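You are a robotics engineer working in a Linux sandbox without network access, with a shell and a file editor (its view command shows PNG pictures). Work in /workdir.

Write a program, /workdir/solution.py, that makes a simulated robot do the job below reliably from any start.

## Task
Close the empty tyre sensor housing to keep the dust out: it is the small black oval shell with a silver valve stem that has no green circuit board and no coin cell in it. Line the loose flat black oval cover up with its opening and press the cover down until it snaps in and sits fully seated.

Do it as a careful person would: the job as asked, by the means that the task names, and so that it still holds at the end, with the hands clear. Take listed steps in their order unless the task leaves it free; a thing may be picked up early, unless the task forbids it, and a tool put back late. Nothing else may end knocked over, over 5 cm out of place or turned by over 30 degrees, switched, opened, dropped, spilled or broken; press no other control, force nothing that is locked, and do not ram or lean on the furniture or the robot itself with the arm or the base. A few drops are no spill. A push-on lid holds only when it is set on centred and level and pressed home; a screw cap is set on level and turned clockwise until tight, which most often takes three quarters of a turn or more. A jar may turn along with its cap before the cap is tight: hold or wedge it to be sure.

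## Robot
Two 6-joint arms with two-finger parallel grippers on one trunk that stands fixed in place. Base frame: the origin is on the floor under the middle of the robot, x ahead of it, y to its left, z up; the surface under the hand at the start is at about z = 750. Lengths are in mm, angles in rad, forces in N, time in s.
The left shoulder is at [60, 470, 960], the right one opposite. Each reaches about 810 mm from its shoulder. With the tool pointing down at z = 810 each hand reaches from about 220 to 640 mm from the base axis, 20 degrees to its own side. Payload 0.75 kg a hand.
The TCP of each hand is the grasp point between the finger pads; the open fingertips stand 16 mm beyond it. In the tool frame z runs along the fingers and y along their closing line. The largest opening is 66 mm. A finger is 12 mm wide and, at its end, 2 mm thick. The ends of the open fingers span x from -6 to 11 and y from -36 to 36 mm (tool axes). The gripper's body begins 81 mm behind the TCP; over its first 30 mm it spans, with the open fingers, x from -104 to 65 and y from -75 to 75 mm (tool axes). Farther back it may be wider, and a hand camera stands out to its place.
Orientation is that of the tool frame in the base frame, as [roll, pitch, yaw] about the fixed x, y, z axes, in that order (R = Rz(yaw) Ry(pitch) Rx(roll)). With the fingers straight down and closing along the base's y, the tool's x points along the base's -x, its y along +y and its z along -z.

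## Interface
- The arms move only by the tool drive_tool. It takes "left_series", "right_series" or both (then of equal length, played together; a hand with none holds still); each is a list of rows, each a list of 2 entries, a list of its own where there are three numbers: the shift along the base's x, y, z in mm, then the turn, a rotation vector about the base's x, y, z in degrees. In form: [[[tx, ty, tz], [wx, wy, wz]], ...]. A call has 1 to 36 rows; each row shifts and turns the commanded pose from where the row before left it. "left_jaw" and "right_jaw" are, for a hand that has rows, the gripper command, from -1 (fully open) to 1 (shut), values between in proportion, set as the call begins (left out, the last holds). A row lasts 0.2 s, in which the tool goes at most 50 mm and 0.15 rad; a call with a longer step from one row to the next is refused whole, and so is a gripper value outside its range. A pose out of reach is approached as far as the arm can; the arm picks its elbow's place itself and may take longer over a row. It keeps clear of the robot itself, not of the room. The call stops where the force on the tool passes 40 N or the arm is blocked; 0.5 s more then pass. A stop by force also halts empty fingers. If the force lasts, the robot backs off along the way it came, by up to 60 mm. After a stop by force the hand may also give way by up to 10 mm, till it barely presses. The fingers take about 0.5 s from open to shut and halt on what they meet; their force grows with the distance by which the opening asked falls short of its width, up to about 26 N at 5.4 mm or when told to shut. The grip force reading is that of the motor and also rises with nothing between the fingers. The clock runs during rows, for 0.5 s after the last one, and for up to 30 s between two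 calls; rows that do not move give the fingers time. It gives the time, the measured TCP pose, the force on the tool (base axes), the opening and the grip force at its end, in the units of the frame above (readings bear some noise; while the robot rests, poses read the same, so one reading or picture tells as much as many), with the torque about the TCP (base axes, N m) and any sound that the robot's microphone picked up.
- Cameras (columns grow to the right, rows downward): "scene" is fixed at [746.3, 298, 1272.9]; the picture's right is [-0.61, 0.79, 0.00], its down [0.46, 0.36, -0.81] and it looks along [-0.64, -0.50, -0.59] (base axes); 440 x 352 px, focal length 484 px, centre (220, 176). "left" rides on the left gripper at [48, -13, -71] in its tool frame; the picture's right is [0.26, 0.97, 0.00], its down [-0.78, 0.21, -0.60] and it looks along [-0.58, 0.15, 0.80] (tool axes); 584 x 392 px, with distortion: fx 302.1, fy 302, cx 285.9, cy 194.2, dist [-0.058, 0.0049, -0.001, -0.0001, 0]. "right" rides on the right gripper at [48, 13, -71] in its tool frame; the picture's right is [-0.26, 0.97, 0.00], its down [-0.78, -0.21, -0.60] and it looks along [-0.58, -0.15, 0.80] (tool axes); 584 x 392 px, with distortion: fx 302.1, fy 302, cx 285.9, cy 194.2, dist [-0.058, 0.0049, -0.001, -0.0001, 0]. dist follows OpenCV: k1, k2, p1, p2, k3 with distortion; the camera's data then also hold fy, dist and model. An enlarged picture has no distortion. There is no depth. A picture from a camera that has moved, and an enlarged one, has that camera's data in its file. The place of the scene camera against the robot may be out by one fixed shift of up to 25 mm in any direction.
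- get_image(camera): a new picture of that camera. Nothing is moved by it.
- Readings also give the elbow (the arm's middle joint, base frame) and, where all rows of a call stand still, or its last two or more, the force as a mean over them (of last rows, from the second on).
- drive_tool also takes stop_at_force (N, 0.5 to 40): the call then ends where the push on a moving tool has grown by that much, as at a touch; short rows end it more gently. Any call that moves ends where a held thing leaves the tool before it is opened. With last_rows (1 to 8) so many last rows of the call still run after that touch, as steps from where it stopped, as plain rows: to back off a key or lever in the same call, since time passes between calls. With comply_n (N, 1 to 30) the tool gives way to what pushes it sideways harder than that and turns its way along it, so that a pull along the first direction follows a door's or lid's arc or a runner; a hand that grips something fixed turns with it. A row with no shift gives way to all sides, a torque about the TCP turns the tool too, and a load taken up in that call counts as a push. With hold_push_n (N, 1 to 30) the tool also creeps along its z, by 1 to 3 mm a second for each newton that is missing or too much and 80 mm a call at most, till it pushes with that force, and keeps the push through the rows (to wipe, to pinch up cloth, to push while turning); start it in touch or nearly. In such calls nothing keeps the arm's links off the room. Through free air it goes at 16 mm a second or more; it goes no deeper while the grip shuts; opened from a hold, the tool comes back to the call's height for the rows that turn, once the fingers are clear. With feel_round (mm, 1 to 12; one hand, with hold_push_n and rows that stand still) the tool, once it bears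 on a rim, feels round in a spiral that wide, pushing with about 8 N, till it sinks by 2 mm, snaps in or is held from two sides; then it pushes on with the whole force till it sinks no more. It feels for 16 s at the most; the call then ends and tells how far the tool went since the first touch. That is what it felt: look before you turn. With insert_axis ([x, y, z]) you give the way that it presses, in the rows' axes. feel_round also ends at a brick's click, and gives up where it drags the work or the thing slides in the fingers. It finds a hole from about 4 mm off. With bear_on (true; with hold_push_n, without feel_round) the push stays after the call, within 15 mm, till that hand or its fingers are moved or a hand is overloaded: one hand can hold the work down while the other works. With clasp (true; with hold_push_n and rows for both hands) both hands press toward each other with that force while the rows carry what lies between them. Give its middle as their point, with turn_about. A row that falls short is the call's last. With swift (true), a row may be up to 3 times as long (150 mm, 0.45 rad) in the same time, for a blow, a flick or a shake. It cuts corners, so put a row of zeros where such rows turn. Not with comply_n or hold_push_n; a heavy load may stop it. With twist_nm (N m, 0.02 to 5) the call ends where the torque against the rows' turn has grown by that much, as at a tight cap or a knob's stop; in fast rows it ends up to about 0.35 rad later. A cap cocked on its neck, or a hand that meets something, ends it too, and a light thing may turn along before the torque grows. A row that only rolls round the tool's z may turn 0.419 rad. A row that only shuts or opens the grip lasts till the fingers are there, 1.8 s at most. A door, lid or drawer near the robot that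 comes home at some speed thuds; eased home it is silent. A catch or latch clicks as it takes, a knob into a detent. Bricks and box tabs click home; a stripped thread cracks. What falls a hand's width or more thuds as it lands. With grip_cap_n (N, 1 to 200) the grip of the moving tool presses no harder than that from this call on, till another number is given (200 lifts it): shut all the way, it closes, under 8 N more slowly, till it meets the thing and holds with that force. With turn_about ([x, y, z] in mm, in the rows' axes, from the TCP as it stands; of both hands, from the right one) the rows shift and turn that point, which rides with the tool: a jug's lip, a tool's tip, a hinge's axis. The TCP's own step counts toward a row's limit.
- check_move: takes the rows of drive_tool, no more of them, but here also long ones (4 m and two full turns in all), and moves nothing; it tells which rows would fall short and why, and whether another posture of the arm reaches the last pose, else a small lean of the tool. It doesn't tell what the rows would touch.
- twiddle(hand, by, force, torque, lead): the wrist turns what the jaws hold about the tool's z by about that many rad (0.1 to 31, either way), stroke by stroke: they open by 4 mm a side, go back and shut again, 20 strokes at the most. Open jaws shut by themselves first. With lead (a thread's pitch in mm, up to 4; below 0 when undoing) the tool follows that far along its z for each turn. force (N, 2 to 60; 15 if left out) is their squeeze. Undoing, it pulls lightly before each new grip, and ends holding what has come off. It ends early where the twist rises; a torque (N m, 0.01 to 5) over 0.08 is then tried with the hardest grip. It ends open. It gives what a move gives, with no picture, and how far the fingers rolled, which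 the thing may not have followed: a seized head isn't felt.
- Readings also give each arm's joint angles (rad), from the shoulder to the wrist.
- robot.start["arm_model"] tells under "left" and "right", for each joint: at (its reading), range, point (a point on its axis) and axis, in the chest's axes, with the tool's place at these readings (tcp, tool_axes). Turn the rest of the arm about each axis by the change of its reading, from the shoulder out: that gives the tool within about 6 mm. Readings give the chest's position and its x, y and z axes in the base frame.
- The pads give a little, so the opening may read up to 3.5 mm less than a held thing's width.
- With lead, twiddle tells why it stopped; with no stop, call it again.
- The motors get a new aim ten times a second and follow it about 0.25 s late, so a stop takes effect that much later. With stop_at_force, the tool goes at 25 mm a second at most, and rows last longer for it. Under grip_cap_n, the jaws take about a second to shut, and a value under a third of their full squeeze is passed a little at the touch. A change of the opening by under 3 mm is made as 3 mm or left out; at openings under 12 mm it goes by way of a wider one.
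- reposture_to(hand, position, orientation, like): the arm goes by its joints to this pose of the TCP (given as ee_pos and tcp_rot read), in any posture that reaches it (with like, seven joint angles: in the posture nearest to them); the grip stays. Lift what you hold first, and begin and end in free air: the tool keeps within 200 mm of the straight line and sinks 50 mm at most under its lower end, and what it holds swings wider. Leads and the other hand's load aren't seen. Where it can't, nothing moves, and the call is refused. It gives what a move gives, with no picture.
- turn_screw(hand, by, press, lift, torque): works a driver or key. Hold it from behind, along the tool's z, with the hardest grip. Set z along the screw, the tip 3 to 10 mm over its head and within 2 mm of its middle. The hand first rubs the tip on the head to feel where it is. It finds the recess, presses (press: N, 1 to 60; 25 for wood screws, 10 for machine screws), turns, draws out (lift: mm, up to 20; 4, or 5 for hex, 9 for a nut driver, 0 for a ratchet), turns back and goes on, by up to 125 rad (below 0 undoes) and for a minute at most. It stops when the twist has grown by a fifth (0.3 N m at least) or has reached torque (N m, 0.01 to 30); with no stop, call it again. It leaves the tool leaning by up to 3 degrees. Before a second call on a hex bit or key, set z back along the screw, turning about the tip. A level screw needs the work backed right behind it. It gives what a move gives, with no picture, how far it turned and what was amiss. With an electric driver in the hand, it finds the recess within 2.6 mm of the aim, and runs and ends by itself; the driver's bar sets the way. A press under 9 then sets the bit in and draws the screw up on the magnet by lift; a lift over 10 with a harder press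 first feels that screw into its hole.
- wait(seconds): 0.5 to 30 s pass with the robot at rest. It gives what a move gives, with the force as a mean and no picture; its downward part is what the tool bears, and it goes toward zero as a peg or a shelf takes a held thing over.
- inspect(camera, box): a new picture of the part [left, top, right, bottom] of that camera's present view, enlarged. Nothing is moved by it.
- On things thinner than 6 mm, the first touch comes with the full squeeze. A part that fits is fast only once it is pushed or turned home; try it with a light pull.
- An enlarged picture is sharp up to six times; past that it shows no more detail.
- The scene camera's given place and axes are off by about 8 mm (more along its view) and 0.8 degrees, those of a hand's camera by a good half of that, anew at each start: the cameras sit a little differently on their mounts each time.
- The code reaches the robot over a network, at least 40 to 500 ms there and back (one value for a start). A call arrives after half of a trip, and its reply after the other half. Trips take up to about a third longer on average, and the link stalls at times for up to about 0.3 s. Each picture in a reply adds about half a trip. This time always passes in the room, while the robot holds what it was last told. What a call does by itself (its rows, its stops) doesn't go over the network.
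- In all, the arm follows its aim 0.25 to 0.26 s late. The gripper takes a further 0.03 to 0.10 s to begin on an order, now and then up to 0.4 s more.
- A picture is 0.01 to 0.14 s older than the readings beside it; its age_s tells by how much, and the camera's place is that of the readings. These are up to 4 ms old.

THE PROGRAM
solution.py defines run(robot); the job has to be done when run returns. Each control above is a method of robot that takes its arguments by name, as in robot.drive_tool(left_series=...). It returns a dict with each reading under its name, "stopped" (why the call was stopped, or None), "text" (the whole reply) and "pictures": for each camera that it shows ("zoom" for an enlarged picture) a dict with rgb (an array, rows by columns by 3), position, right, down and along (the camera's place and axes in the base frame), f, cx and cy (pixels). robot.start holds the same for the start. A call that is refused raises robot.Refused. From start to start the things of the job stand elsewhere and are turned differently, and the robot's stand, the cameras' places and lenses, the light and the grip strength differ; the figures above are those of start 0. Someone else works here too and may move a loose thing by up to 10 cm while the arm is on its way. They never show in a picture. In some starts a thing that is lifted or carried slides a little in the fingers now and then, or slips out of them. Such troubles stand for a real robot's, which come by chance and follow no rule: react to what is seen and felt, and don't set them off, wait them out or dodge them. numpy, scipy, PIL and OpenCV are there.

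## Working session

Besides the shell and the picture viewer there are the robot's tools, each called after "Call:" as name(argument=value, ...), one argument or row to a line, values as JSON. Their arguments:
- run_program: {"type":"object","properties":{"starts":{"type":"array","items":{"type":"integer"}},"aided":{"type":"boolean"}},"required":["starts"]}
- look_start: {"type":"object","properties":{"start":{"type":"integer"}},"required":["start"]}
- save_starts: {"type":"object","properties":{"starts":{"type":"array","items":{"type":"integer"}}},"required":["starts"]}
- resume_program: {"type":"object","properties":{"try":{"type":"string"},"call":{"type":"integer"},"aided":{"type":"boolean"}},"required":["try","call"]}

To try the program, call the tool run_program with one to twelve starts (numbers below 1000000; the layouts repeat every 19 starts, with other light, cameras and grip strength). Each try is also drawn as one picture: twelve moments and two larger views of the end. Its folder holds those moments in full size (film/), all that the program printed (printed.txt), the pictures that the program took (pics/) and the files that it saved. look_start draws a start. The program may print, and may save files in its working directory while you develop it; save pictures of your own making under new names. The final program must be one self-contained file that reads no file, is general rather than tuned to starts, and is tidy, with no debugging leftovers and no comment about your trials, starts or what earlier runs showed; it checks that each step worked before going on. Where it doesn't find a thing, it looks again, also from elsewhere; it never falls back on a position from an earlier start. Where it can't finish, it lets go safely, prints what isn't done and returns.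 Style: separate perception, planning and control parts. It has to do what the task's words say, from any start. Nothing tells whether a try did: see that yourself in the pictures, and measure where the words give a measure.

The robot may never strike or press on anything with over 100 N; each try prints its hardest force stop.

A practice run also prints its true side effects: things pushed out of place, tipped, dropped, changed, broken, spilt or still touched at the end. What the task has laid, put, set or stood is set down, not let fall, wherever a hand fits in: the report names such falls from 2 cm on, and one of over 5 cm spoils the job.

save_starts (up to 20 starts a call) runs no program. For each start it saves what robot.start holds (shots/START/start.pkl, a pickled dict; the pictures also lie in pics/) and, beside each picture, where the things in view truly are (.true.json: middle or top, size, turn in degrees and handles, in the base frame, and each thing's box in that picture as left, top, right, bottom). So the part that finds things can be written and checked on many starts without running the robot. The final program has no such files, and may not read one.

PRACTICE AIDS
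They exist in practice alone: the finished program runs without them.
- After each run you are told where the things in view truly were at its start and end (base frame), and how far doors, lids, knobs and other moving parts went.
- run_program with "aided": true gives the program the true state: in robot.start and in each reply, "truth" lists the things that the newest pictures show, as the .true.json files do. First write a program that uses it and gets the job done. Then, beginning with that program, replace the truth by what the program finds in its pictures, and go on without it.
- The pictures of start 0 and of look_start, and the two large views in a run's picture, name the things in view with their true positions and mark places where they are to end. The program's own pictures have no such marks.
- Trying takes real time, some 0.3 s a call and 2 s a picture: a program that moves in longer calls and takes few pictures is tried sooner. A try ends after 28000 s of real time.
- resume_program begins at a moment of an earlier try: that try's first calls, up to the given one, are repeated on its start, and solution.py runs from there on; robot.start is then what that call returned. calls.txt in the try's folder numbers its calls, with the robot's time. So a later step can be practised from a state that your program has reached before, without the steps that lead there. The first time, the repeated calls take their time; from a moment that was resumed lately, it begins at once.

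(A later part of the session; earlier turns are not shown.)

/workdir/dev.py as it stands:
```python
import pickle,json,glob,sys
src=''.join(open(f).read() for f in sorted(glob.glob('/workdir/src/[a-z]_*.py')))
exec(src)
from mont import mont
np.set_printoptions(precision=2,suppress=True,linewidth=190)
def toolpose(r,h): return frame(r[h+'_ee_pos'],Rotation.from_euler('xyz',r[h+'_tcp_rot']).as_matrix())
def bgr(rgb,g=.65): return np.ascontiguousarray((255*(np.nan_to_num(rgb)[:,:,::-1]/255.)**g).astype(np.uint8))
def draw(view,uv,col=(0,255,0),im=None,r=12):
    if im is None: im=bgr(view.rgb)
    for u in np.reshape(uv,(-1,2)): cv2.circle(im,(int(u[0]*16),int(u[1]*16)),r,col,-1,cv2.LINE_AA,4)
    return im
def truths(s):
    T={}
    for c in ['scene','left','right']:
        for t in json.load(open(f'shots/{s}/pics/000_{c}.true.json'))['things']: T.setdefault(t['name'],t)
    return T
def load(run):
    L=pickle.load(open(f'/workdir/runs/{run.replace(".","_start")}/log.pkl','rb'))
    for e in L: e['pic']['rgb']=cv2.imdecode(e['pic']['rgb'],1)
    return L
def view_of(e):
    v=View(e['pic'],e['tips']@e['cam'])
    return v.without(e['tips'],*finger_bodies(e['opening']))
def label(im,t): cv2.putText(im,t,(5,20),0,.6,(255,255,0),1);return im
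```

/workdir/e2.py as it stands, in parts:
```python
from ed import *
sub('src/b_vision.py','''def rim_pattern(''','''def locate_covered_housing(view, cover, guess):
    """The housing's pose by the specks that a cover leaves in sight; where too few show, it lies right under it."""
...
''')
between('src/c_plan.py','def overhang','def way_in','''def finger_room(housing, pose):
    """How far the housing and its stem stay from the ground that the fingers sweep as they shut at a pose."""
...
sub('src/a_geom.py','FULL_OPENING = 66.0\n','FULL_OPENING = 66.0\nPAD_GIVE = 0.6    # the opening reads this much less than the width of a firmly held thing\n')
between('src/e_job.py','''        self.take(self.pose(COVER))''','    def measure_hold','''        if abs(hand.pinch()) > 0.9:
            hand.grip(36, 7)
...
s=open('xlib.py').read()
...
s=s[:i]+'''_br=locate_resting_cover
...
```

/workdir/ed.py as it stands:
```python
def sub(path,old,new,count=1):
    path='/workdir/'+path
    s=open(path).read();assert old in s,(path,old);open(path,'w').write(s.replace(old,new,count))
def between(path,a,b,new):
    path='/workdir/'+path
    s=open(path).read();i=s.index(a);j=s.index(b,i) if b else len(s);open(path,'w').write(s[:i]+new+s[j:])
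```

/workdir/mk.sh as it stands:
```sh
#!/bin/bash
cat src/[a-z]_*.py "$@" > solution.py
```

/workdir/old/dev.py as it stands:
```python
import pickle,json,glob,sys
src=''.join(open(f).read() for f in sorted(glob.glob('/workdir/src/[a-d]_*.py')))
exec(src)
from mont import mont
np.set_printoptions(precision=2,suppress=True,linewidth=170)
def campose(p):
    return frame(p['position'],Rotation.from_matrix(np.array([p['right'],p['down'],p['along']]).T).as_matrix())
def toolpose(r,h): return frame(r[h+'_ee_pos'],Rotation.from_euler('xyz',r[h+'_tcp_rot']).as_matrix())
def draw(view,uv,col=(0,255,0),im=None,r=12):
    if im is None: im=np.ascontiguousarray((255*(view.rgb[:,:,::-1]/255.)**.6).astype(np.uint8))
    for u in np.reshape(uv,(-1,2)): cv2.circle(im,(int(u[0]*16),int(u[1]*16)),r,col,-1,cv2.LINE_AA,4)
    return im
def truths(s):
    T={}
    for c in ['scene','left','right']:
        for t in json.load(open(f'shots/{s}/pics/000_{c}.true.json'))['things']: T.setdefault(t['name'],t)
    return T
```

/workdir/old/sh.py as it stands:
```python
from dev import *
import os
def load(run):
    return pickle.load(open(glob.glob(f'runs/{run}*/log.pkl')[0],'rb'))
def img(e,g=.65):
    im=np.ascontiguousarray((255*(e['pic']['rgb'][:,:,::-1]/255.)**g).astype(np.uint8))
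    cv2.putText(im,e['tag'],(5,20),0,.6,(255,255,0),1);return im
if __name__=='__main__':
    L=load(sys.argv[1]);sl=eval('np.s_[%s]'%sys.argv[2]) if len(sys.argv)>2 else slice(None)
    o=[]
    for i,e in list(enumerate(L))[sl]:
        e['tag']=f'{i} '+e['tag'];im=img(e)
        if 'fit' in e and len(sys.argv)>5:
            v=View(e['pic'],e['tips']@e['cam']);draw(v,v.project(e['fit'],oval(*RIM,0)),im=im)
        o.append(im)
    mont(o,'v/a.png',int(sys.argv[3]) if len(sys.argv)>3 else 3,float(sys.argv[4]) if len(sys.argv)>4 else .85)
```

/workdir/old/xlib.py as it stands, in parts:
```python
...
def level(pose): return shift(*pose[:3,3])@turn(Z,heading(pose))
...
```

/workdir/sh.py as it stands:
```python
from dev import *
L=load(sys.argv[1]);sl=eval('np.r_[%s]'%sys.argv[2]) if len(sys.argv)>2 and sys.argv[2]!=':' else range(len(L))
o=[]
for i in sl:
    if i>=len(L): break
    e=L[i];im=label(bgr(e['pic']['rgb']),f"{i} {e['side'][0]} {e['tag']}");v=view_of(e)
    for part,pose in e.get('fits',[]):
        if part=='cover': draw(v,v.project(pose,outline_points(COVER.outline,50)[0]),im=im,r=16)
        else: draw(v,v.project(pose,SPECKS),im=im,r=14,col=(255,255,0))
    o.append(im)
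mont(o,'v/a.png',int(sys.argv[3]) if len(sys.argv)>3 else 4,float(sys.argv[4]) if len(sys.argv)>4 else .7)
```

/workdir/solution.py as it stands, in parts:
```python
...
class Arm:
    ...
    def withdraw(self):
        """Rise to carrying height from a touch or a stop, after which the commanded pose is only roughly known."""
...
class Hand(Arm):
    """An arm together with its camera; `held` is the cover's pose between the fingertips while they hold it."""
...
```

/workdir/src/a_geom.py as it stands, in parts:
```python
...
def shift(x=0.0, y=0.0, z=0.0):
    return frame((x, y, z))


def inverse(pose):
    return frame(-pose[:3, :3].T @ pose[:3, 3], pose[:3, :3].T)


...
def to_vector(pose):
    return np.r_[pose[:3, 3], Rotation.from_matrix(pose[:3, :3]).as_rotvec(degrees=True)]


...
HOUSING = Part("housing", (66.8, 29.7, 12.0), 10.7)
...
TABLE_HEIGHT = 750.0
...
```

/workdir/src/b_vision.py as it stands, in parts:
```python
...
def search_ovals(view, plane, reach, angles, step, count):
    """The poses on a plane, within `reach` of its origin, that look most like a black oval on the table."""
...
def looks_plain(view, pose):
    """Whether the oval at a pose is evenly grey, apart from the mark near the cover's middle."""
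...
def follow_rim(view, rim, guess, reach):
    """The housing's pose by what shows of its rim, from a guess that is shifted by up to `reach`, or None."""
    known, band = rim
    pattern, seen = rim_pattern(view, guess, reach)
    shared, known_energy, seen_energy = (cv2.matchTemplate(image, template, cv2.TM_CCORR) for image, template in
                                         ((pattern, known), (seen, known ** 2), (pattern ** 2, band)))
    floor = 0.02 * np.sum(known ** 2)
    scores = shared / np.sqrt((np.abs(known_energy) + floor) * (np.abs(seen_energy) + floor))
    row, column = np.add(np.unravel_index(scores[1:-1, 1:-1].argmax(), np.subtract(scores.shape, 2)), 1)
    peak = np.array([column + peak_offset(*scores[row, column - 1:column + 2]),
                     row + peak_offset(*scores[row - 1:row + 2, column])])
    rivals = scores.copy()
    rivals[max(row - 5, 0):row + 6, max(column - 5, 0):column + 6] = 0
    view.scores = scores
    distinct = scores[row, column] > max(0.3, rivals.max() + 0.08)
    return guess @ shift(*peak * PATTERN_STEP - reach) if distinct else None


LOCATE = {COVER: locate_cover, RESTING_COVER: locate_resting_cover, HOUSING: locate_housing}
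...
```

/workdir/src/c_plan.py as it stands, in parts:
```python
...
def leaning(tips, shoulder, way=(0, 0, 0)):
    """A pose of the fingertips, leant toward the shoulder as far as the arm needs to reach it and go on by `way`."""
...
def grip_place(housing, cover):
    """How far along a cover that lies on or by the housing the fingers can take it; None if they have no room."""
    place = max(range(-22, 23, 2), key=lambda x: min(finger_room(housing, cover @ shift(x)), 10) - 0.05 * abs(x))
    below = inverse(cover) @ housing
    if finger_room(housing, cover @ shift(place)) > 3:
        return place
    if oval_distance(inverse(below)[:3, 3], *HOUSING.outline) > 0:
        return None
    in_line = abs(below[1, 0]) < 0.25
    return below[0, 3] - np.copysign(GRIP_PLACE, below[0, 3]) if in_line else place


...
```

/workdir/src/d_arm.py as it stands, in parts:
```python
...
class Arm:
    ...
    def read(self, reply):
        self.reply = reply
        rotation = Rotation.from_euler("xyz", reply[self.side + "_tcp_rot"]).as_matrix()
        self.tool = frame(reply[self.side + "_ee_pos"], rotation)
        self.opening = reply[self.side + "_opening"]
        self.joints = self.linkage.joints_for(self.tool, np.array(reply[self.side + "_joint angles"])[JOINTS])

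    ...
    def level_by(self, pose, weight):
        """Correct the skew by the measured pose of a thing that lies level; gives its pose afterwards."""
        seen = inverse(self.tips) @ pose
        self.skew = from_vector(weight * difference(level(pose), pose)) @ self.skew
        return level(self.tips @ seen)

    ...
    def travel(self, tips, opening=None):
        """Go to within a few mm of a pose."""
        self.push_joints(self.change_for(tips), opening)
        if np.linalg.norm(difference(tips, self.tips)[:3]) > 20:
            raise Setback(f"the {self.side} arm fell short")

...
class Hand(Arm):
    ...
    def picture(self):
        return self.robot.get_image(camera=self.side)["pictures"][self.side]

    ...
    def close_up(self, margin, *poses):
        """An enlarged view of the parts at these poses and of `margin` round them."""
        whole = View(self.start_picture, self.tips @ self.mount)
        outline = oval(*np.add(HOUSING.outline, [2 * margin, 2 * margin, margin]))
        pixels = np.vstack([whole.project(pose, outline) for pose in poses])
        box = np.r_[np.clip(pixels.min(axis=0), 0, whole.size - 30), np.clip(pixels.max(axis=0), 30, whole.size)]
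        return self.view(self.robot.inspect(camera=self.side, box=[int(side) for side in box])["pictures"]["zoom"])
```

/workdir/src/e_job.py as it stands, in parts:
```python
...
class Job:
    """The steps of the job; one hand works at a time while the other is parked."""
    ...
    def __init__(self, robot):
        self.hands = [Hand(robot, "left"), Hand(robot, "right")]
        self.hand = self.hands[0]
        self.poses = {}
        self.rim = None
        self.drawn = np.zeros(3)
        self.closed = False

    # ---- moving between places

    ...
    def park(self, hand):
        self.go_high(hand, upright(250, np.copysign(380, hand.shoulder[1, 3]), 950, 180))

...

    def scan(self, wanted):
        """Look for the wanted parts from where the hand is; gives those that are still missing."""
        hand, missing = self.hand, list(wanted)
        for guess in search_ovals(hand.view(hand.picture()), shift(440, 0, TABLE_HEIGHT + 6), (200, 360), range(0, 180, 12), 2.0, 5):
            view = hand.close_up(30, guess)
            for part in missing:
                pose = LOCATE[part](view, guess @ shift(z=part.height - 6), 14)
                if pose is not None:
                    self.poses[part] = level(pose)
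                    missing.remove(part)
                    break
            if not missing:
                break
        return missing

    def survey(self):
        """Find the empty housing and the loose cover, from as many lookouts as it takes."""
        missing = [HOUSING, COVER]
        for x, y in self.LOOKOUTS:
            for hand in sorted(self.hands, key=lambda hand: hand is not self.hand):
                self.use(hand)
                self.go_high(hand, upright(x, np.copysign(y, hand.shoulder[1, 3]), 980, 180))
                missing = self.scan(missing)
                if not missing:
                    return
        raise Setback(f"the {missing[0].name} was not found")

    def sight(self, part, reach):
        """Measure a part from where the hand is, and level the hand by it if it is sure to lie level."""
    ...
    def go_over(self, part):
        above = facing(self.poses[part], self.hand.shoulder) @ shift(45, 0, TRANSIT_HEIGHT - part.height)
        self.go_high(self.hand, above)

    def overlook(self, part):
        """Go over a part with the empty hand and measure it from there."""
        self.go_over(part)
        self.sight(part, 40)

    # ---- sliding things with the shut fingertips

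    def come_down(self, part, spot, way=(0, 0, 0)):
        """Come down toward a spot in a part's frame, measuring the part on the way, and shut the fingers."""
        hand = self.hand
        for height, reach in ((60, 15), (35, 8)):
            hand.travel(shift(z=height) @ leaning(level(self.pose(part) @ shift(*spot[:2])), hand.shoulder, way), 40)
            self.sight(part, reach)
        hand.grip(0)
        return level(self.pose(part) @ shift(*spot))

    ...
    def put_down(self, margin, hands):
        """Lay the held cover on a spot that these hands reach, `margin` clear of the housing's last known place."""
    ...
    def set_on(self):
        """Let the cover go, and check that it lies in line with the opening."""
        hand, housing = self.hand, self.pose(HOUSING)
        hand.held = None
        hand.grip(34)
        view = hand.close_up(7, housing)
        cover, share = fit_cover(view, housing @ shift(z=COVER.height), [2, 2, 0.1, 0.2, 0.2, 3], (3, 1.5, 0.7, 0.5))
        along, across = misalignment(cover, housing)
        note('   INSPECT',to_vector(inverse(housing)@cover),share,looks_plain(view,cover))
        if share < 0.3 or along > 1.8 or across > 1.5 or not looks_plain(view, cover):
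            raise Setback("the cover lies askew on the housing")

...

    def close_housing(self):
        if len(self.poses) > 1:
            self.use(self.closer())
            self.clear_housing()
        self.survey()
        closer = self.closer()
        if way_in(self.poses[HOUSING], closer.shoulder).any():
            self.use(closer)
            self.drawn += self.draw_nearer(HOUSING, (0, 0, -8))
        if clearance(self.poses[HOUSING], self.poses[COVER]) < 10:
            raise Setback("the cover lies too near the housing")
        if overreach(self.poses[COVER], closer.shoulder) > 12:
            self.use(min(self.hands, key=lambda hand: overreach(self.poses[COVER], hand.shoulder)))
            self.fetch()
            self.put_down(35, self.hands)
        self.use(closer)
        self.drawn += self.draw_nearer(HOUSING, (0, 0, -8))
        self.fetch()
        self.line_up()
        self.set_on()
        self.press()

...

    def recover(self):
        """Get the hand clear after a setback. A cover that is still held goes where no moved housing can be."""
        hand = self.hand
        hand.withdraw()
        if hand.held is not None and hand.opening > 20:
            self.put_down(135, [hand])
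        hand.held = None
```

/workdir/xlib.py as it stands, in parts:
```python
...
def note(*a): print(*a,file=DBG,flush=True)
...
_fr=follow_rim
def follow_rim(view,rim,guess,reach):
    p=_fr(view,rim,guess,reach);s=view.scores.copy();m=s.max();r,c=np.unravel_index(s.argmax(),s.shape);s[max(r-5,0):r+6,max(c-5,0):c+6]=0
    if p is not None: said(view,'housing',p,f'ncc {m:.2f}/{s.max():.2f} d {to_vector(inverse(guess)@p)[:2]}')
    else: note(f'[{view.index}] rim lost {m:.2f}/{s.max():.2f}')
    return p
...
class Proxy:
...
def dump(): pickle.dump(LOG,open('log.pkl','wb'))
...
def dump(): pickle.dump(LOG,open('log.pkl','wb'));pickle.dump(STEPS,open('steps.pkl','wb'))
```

```bash
cd /workdir && sed -n 195,232p runs/045_start3/dbg.txt | cut -c1-190; python3 sh.py 045.3 61:66 3 .8
```

```text
    travel r [ 392. -118.  792.] -90 err [-0.4 -1.  -0.8 -0.   0.   0.1]
    travel r [ 392. -118.  792.] 151 err [-1.3 -0.5 -2.5 -0.3  0.2  0.3]
      truth r cover [410.0, -123.0, 790.0] 161.0 2 [787.0, 793.0]
[56] c226 r line_up<line_up hous 62/66 rel [ 14.03 -13.97 -29.18  -3.04  -3.13 179.11] abs [385.5 -99.  760.6] -29.4 [-0.7  1.4]
    travel r [ 394. -103.  783.] 151 err [ 0.2  0.8  1.7  0.3 -0.3 -0.2]
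      truth r cover [413.0, -107.0, 784.0] 160.0 2 [782.0, 786.0]
[58] c229 r line_up<line_up hous 61/63 rel [  11.19    2.55  -23.38    1.29    3.37 -179.48] abs [384.  -98.5 761.2] -29.2 [-0.1  0.2]
    travel r [378. -95. 779.] 151 err [ 0.7 -0.7  0.5 -0.1  0.2  0.1]
      truth r cover [398.0, -100.0, 779.0] 161.0 1 [777.0, 781.0]
[59] c231 r watch<descend<line hous ncc 0.63/0.19 d [-0.29 -2.85] rel [ -5.75   3.24 -18.11  -0.73  -2.43 179.96] abs [ 382.4 -100.9  761.2] -29.2 [0. 0.]
    travel r [368. -92. 774.] 151 err [ 0.8 -0.8 -0.6 -0.3  0.3  0.1]
      truth r cover [388.0, -98.0, 773.0] 161.0 1 [771.0, 774.0]
[60] c233 r watch<descend<line hous ncc 0.63/0.19 d [ 0.48 -1.8 ] rel [-16.4    1.97 -12.14  -0.73  -2.07 179.97] abs [ 382.  -102.7  761.2] -29.2 [0. 0.]
      truth r cover [384.0, -97.0, 767.0] 161.0 2 [765.0, 769.0]
[61] c238 r watch<descend<line hous ncc 0.56/0.19 d [ 0.53 -0.8 ] rel [-19.88   1.57  -7.1   -0.97  -3.01 179.55] abs [ 382.1 -103.6  761.2] -29.2 [0. 0.]
      truth r cover [384.0, -98.0, 767.0] 161.0 2 [765.0, 769.0]
[62] c241 r watch<descend<line hous ncc 0.64/0.31 d [-0.02  0.32] rel [ -19.34    0.17   -6.4     1.38    2.74 -179.61] abs [ 382.2 -103.3  761.2] -29.2 [0. 0.]
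    grip 34 -> 33.9 [-0.87 -0.55 -0.89]
      truth r cover [384.0, -98.0, 764.0] 161.0 5 [762.0, 767.0]
[63] c244 r set_on cove 0.65 rel [-21.02   0.69  -2.93   2.11  -0.78  -0.61] abs [ 382.5 -105.1  763.7] 150.4 [ 0.5 -0. ]
   INSPECT [-1.14  1.34  2.54  0.46 -0.04 -0.41] 0.65 True
SETBACK the cover lies askew on the housing
    withdraw 790 [-0.87  1.25 23.9   0.16 -0.09 -0.11]
    travel r [364. -93. 860.] 151 err [-0.8  0.7 -1.   0.3 -0.   0. ]
    travel r [343. -81. 860.] 151 err [ 0.   1.1  2.1  0.3 -0.2  0. ]
[64] c249 r clear_housing cove mark rel [ -34.32    5.32 -100.31  -18.72   -0.46  178.18] abs [ 370.6 -101.   762.3] -30.0 [ 0. 12.]
[64] c249 r clear_housing hous 6/73 rel [ -20.5   -15.86 -100.23    2.76   -2.41 -165.38] abs [368.9 -75.8 762.5] -14.6 [2.2 1.6]
    travel r [ 371. -101.  847.] 150 err [-1.4 -0.3  1.1 -0.1 -0.1 -0.2]
[65] c251 r clear_housing cove mark rel [  -5.16   -6.71  -88.19    0.17   -0.15 -176.83] abs [377.2 -98.4 760.2] -27.0 [0. 0.]
    grip_place -18.5 [  0.    0.    2.5   0.    0.  180. ] -0.8500000000000156
    travel r [ 394. -107.  820.] 153 err [-2.   0.6  0.9 -0.1  0.  -0.3]
[66] c253 r take_off<clear_hou cove mark rel [  14.36   -3.15  -60.9    -0.     -0.14 -179.69] abs [380.3 -96.9 760.2] -27.0 [0. 0.]
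    travel r [ 397. -105.  792.] 153 err [ 0.3 -0.2 -0.1 -0.1  0.2  0.3]
[67] c255 r take_off<clear_hou cove mark rel [ 15.88   0.51 -31.97   0.26   0.33 176.68] abs [382.6 -98.8 760.2] -30.0 [0. 0.]
    travel r [ 399. -108.  775.] 150 err [ 1.1  1.  -0.5 -0.1 -0.1  0.1]
    settle 259 [-0.38 -0.58 -0.2  -0.08  0.05  0.17]
    travel r [ 399. -108.  770.] 150 err [ 0.6  0.3 -0.1  0.1 -0.2 -0.1]
    touch moved [ -0.1   -0.3  -18.8    0.05  -0.03   0.11] z 751.49 [1.17, 1.6, 6.32]
```

View /workdir/v/a.png

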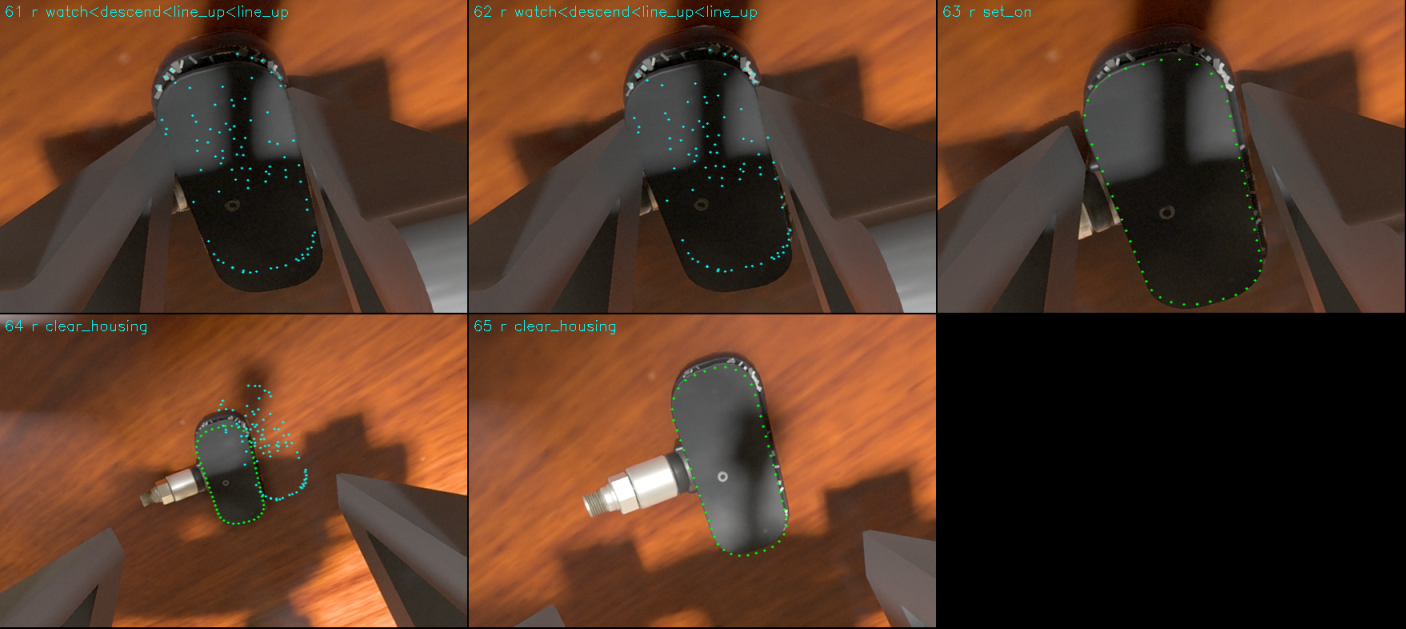

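```bash
cd /workdir && mkdir -p old/src7 && cp src/*.py old/src7/ && cat ed.py && python3 - <<'EOF'
from ed import *
between('src/e_job.py','    def scan(self, wanted):','    def survey(self):','''    def scan(self, wanted):
        """Look for the wanted parts all over the hand's view; gives those that are still missing."""
        hand, seen = self.hand, {}
        table = shift(440, 0, TABLE_HEIGHT + 6)
        for guess in search_ovals(hand.view(hand.picture()), table, (200, 360), range(0, 180, 12), 2.0, 5):
            view = hand.close_up(30, guess)
            for part in wanted:
                pose = None if part in seen else LOCATE[part](view, guess @ shift(z=part.height - 6), 14)
                if pose is not None:
                    seen[part] = inverse(hand.tips) @ pose
                    break
            if len(seen) == len(wanted):
                break
        if HOUSING in seen:
            hand.level_by(hand.tips @ seen[HOUSING], 1.0)
        self.poses.update({part: level(hand.tips @ pose) for part, pose in seen.items()})
        return [part for part in wanted if part not in seen]

''')
sub('src/e_job.py','''        self.go_over(part)
        self.sight(part, 40)
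''','''        self.go_over(part)
        try:
            self.sight(part, 40)
        except Setback:
            if part is HOUSING or self.scan([part]):
                raise
            self.go_over(part)
            self.sight(part, 40)
''')
sub('src/e_job.py','''        """Come down toward a spot in a part's frame, measuring the part on the way, and shut the fingers."""
        hand = self.hand
        for height, reach in ((60, 15), (35, 8)):
            hand.travel(shift(z=height) @ leaning(level(self.pose(part) @ shift(*spot[:2])), hand.shoulder, way), 40)
''','''        """Come down toward a spot in a part's frame, keeping the part in view and measuring it, and shut the fingers."""
        hand = self.hand
        for height, reach in ((60, 15), (35, 8)):
            above = level(self.pose(part) @ shift(max(spot[0], -15), spot[1]))
            hand.travel(shift(z=height) @ leaning(above, hand.shoulder, way), 40)
''')
sub('src/c_plan.py','range(-22, 23, 2)','range(-20, 21, 2)')
sub('src/e_job.py',"        note('   INSPECT',to_vector(inverse(housing)@cover),share,looks_plain(view,cover))\n","")
sub('src/b_vision.py',"    view.scores = scores\n","")
EOF
cat > src/f_run.py <<'EOF'


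def run(robot):
    job = Job(robot)
    for attempt in range(ATTEMPTS):
        try:
            if attempt:
                job.recover()
            job.carry_out()
            break
        except (Setback, robot.Refused) as setback:
            print(f"Setback: {setback}.")
    try:
        job.stand_clear()
    except (Setback, robot.Refused) as setback:
        print(f"Not done: the hand could not be parked, as {setback}.")
    print("The housing is closed." if job.closed else "Not done: the cover has not snapped into the housing.")
EOF
grep -n "scores" xlib.py | cut -c1-80
```

```text
def sub(path,old,new,count=1):
    path='/workdir/'+path
    s=open(path).read();assert old in s,(path,old);open(path,'w').write(s.replace(old,new,count))
def between(path,a,b,new):
    path='/workdir/'+path
    s=open(path).read();i=s.index(a);j=s.index(b,i) if b else len(s);open(path,'w').write(s[:i]+new+s[j:])
63:    p=_fr(view,rim,guess,reach);s=view.scores.copy();m=s.max();r,c=np.unravel
```

```bash
cd /workdir && ls runs/041_start13 | head -20; cat runs/041_start13/printed.txt; grep -nE "truth housing|SETBACK" runs/041_start13/dbg.txt | cut -c1-120; for r in runs/04[0-5]_start*; do python3 - $r <<'EOF'
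import sys,re,numpy as np
try: t=open(sys.argv[1]+'/dbg.txt').read()
except: sys.exit()
p=[np.array(eval(m)) for m in re.findall(r'truth housing (\[.*?\])',t)]
j=[round(float(np.linalg.norm((b-a)[:2]))) for a,b in zip(p,p[1:]) if np.linalg.norm((b-a)[:2])>15]
if j: print(sys.argv[1],j,'total',round(float(np.linalg.norm((p[-1]-p[0])[:2]))))
EOF
done
```

```text
calls.txt
dbg.txt
film
film.png
log.pkl
pics
printed.txt
solution.py
steps.pkl
the housing is not where it was
the cover lies too near the housing
closed True
1:      truth housing [458.0, 34.0, 763.0] 42.0 0 [750.0, 776.0]
11:      truth housing [464.0, 64.0, 763.0] 50.0 0 [750.0, 776.0]
13:      truth housing [468.0, 85.0, 763.0] 55.0 0 [750.0, 776.0]
15:SETBACK the housing is not where it was
33:      truth housing [469.0, 84.0, 763.0] 55.0 0 [750.0, 776.0]
35:      truth housing [455.0, 97.0, 763.0] 55.0 0 [750.0, 776.0]
37:      truth housing [454.0, 98.0, 763.0] 55.0 0 [750.0, 776.0]
43:SETBACK the cover lies too near the housing
113:      truth housing [455.0, 97.0, 763.0] 55.0 0 [750.0, 776.0]
115:      truth housing [456.0, 96.0, 763.0] 55.0 0 [750.0, 776.0]
runs/040_start11 [48] total 58
runs/040_start12 [36] total 31
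runs/040_start13 [46] total 47
runs/040_start7 [48] total 43
runs/041_start11 [47, 49] total 8
runs/041_start13 [31, 21, 19] total 62
runs/045_start16 [41] total 43
```

```bash
cd /workdir && python3 - <<'EOF'
from ed import *
sub('src/e_job.py','''        self.hands = [Hand(robot, "left"), Hand(robot, "right")]
''','''        self.robot = robot
        self.hands = [Hand(robot, "left"), Hand(robot, "right")]
''')
sub('src/e_job.py','''        self.closed = False

''','''        self.upset = False
        self.closed = False

''')
between('src/e_job.py','    def recover(self):',None,'''    # ---- setbacks

    def recover(self):
        """Get the hand clear after a setback. A cover that is still held goes where no moved housing can be."""
        hand = self.hand
        hand.withdraw()
        if hand.held is not None and hand.opening > 20:
            self.put_down(135, [hand])
        hand.held = None

    def persist(self, step, attempts):
        """Try a step until it works, recovering after each setback; tells whether it did."""
        for _ in range(attempts):
            try:
                if self.upset:
                    self.recover()
                step()
                self.upset = False
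                return True
            except (Setback, self.robot.Refused) as setback:
                print(f"Setback: {setback}.")
                self.upset = True
        return False
''')
sub('xlib.py',"p=_fr(view,rim,guess,reach);s=view.scores.copy();m=s.max();r,c=np.unravel_index(s.argmax(),s.shape);s[max(r-5,0):r+6,max(c-5,0):c+6]=0","p=_fr(view,rim,guess,reach)")
sub('xlib.py',"f'ncc {m:.2f}/{s.max():.2f} d {to_vector(inverse(guess)@p)[:2]}'","f'rim d {to_vector(inverse(guess)@p)[:2]}'")
sub('xlib.py',"rim lost {m:.2f}/{s.max():.2f}","rim lost")
EOF
cat > src/f_run.py <<'EOF'


def run(robot):
    job = Job(robot)
    if not (job.persist(job.prepare, 3) and job.persist(job.close_housing, 12)):
        print("Not done: the cover has not snapped into the housing.")
    if not job.persist(job.put_back, 3):
        print("Not done: the housing has not been put back.")
    if not job.persist(lambda: job.park(job.hand), 3):
        print("Not done: the hand has not been parked.")
EOF
cat > x1.py <<'EOF'

_run=run
def run(robot):
  robot=Proxy(robot)
  try: _run(robot)
  except Exception as e: print(traceback.format_exc())
  finally: dump()
_mis=misalignment
def misalignment(c,h):
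  r=_mis(c,h)
  if _i.stack(0)[1].function=='set_on': note('   INSPECT',to_vector(inverse(h)@c),r)
  return r
EOF
python3 - <<'EOF'
from ed import *
sub('src/e_job.py','''    def close_housing(self):
        if len(self.poses) > 1:''','''    def close_housing(self):
        if self.closed:
            return
        if len(self.poses) > 1:''')
EOF
./mk.sh xlib.py x1.py && python3 -c "import ast;ast.parse(open('solution.py').read())"
```

```text
(no output)
```

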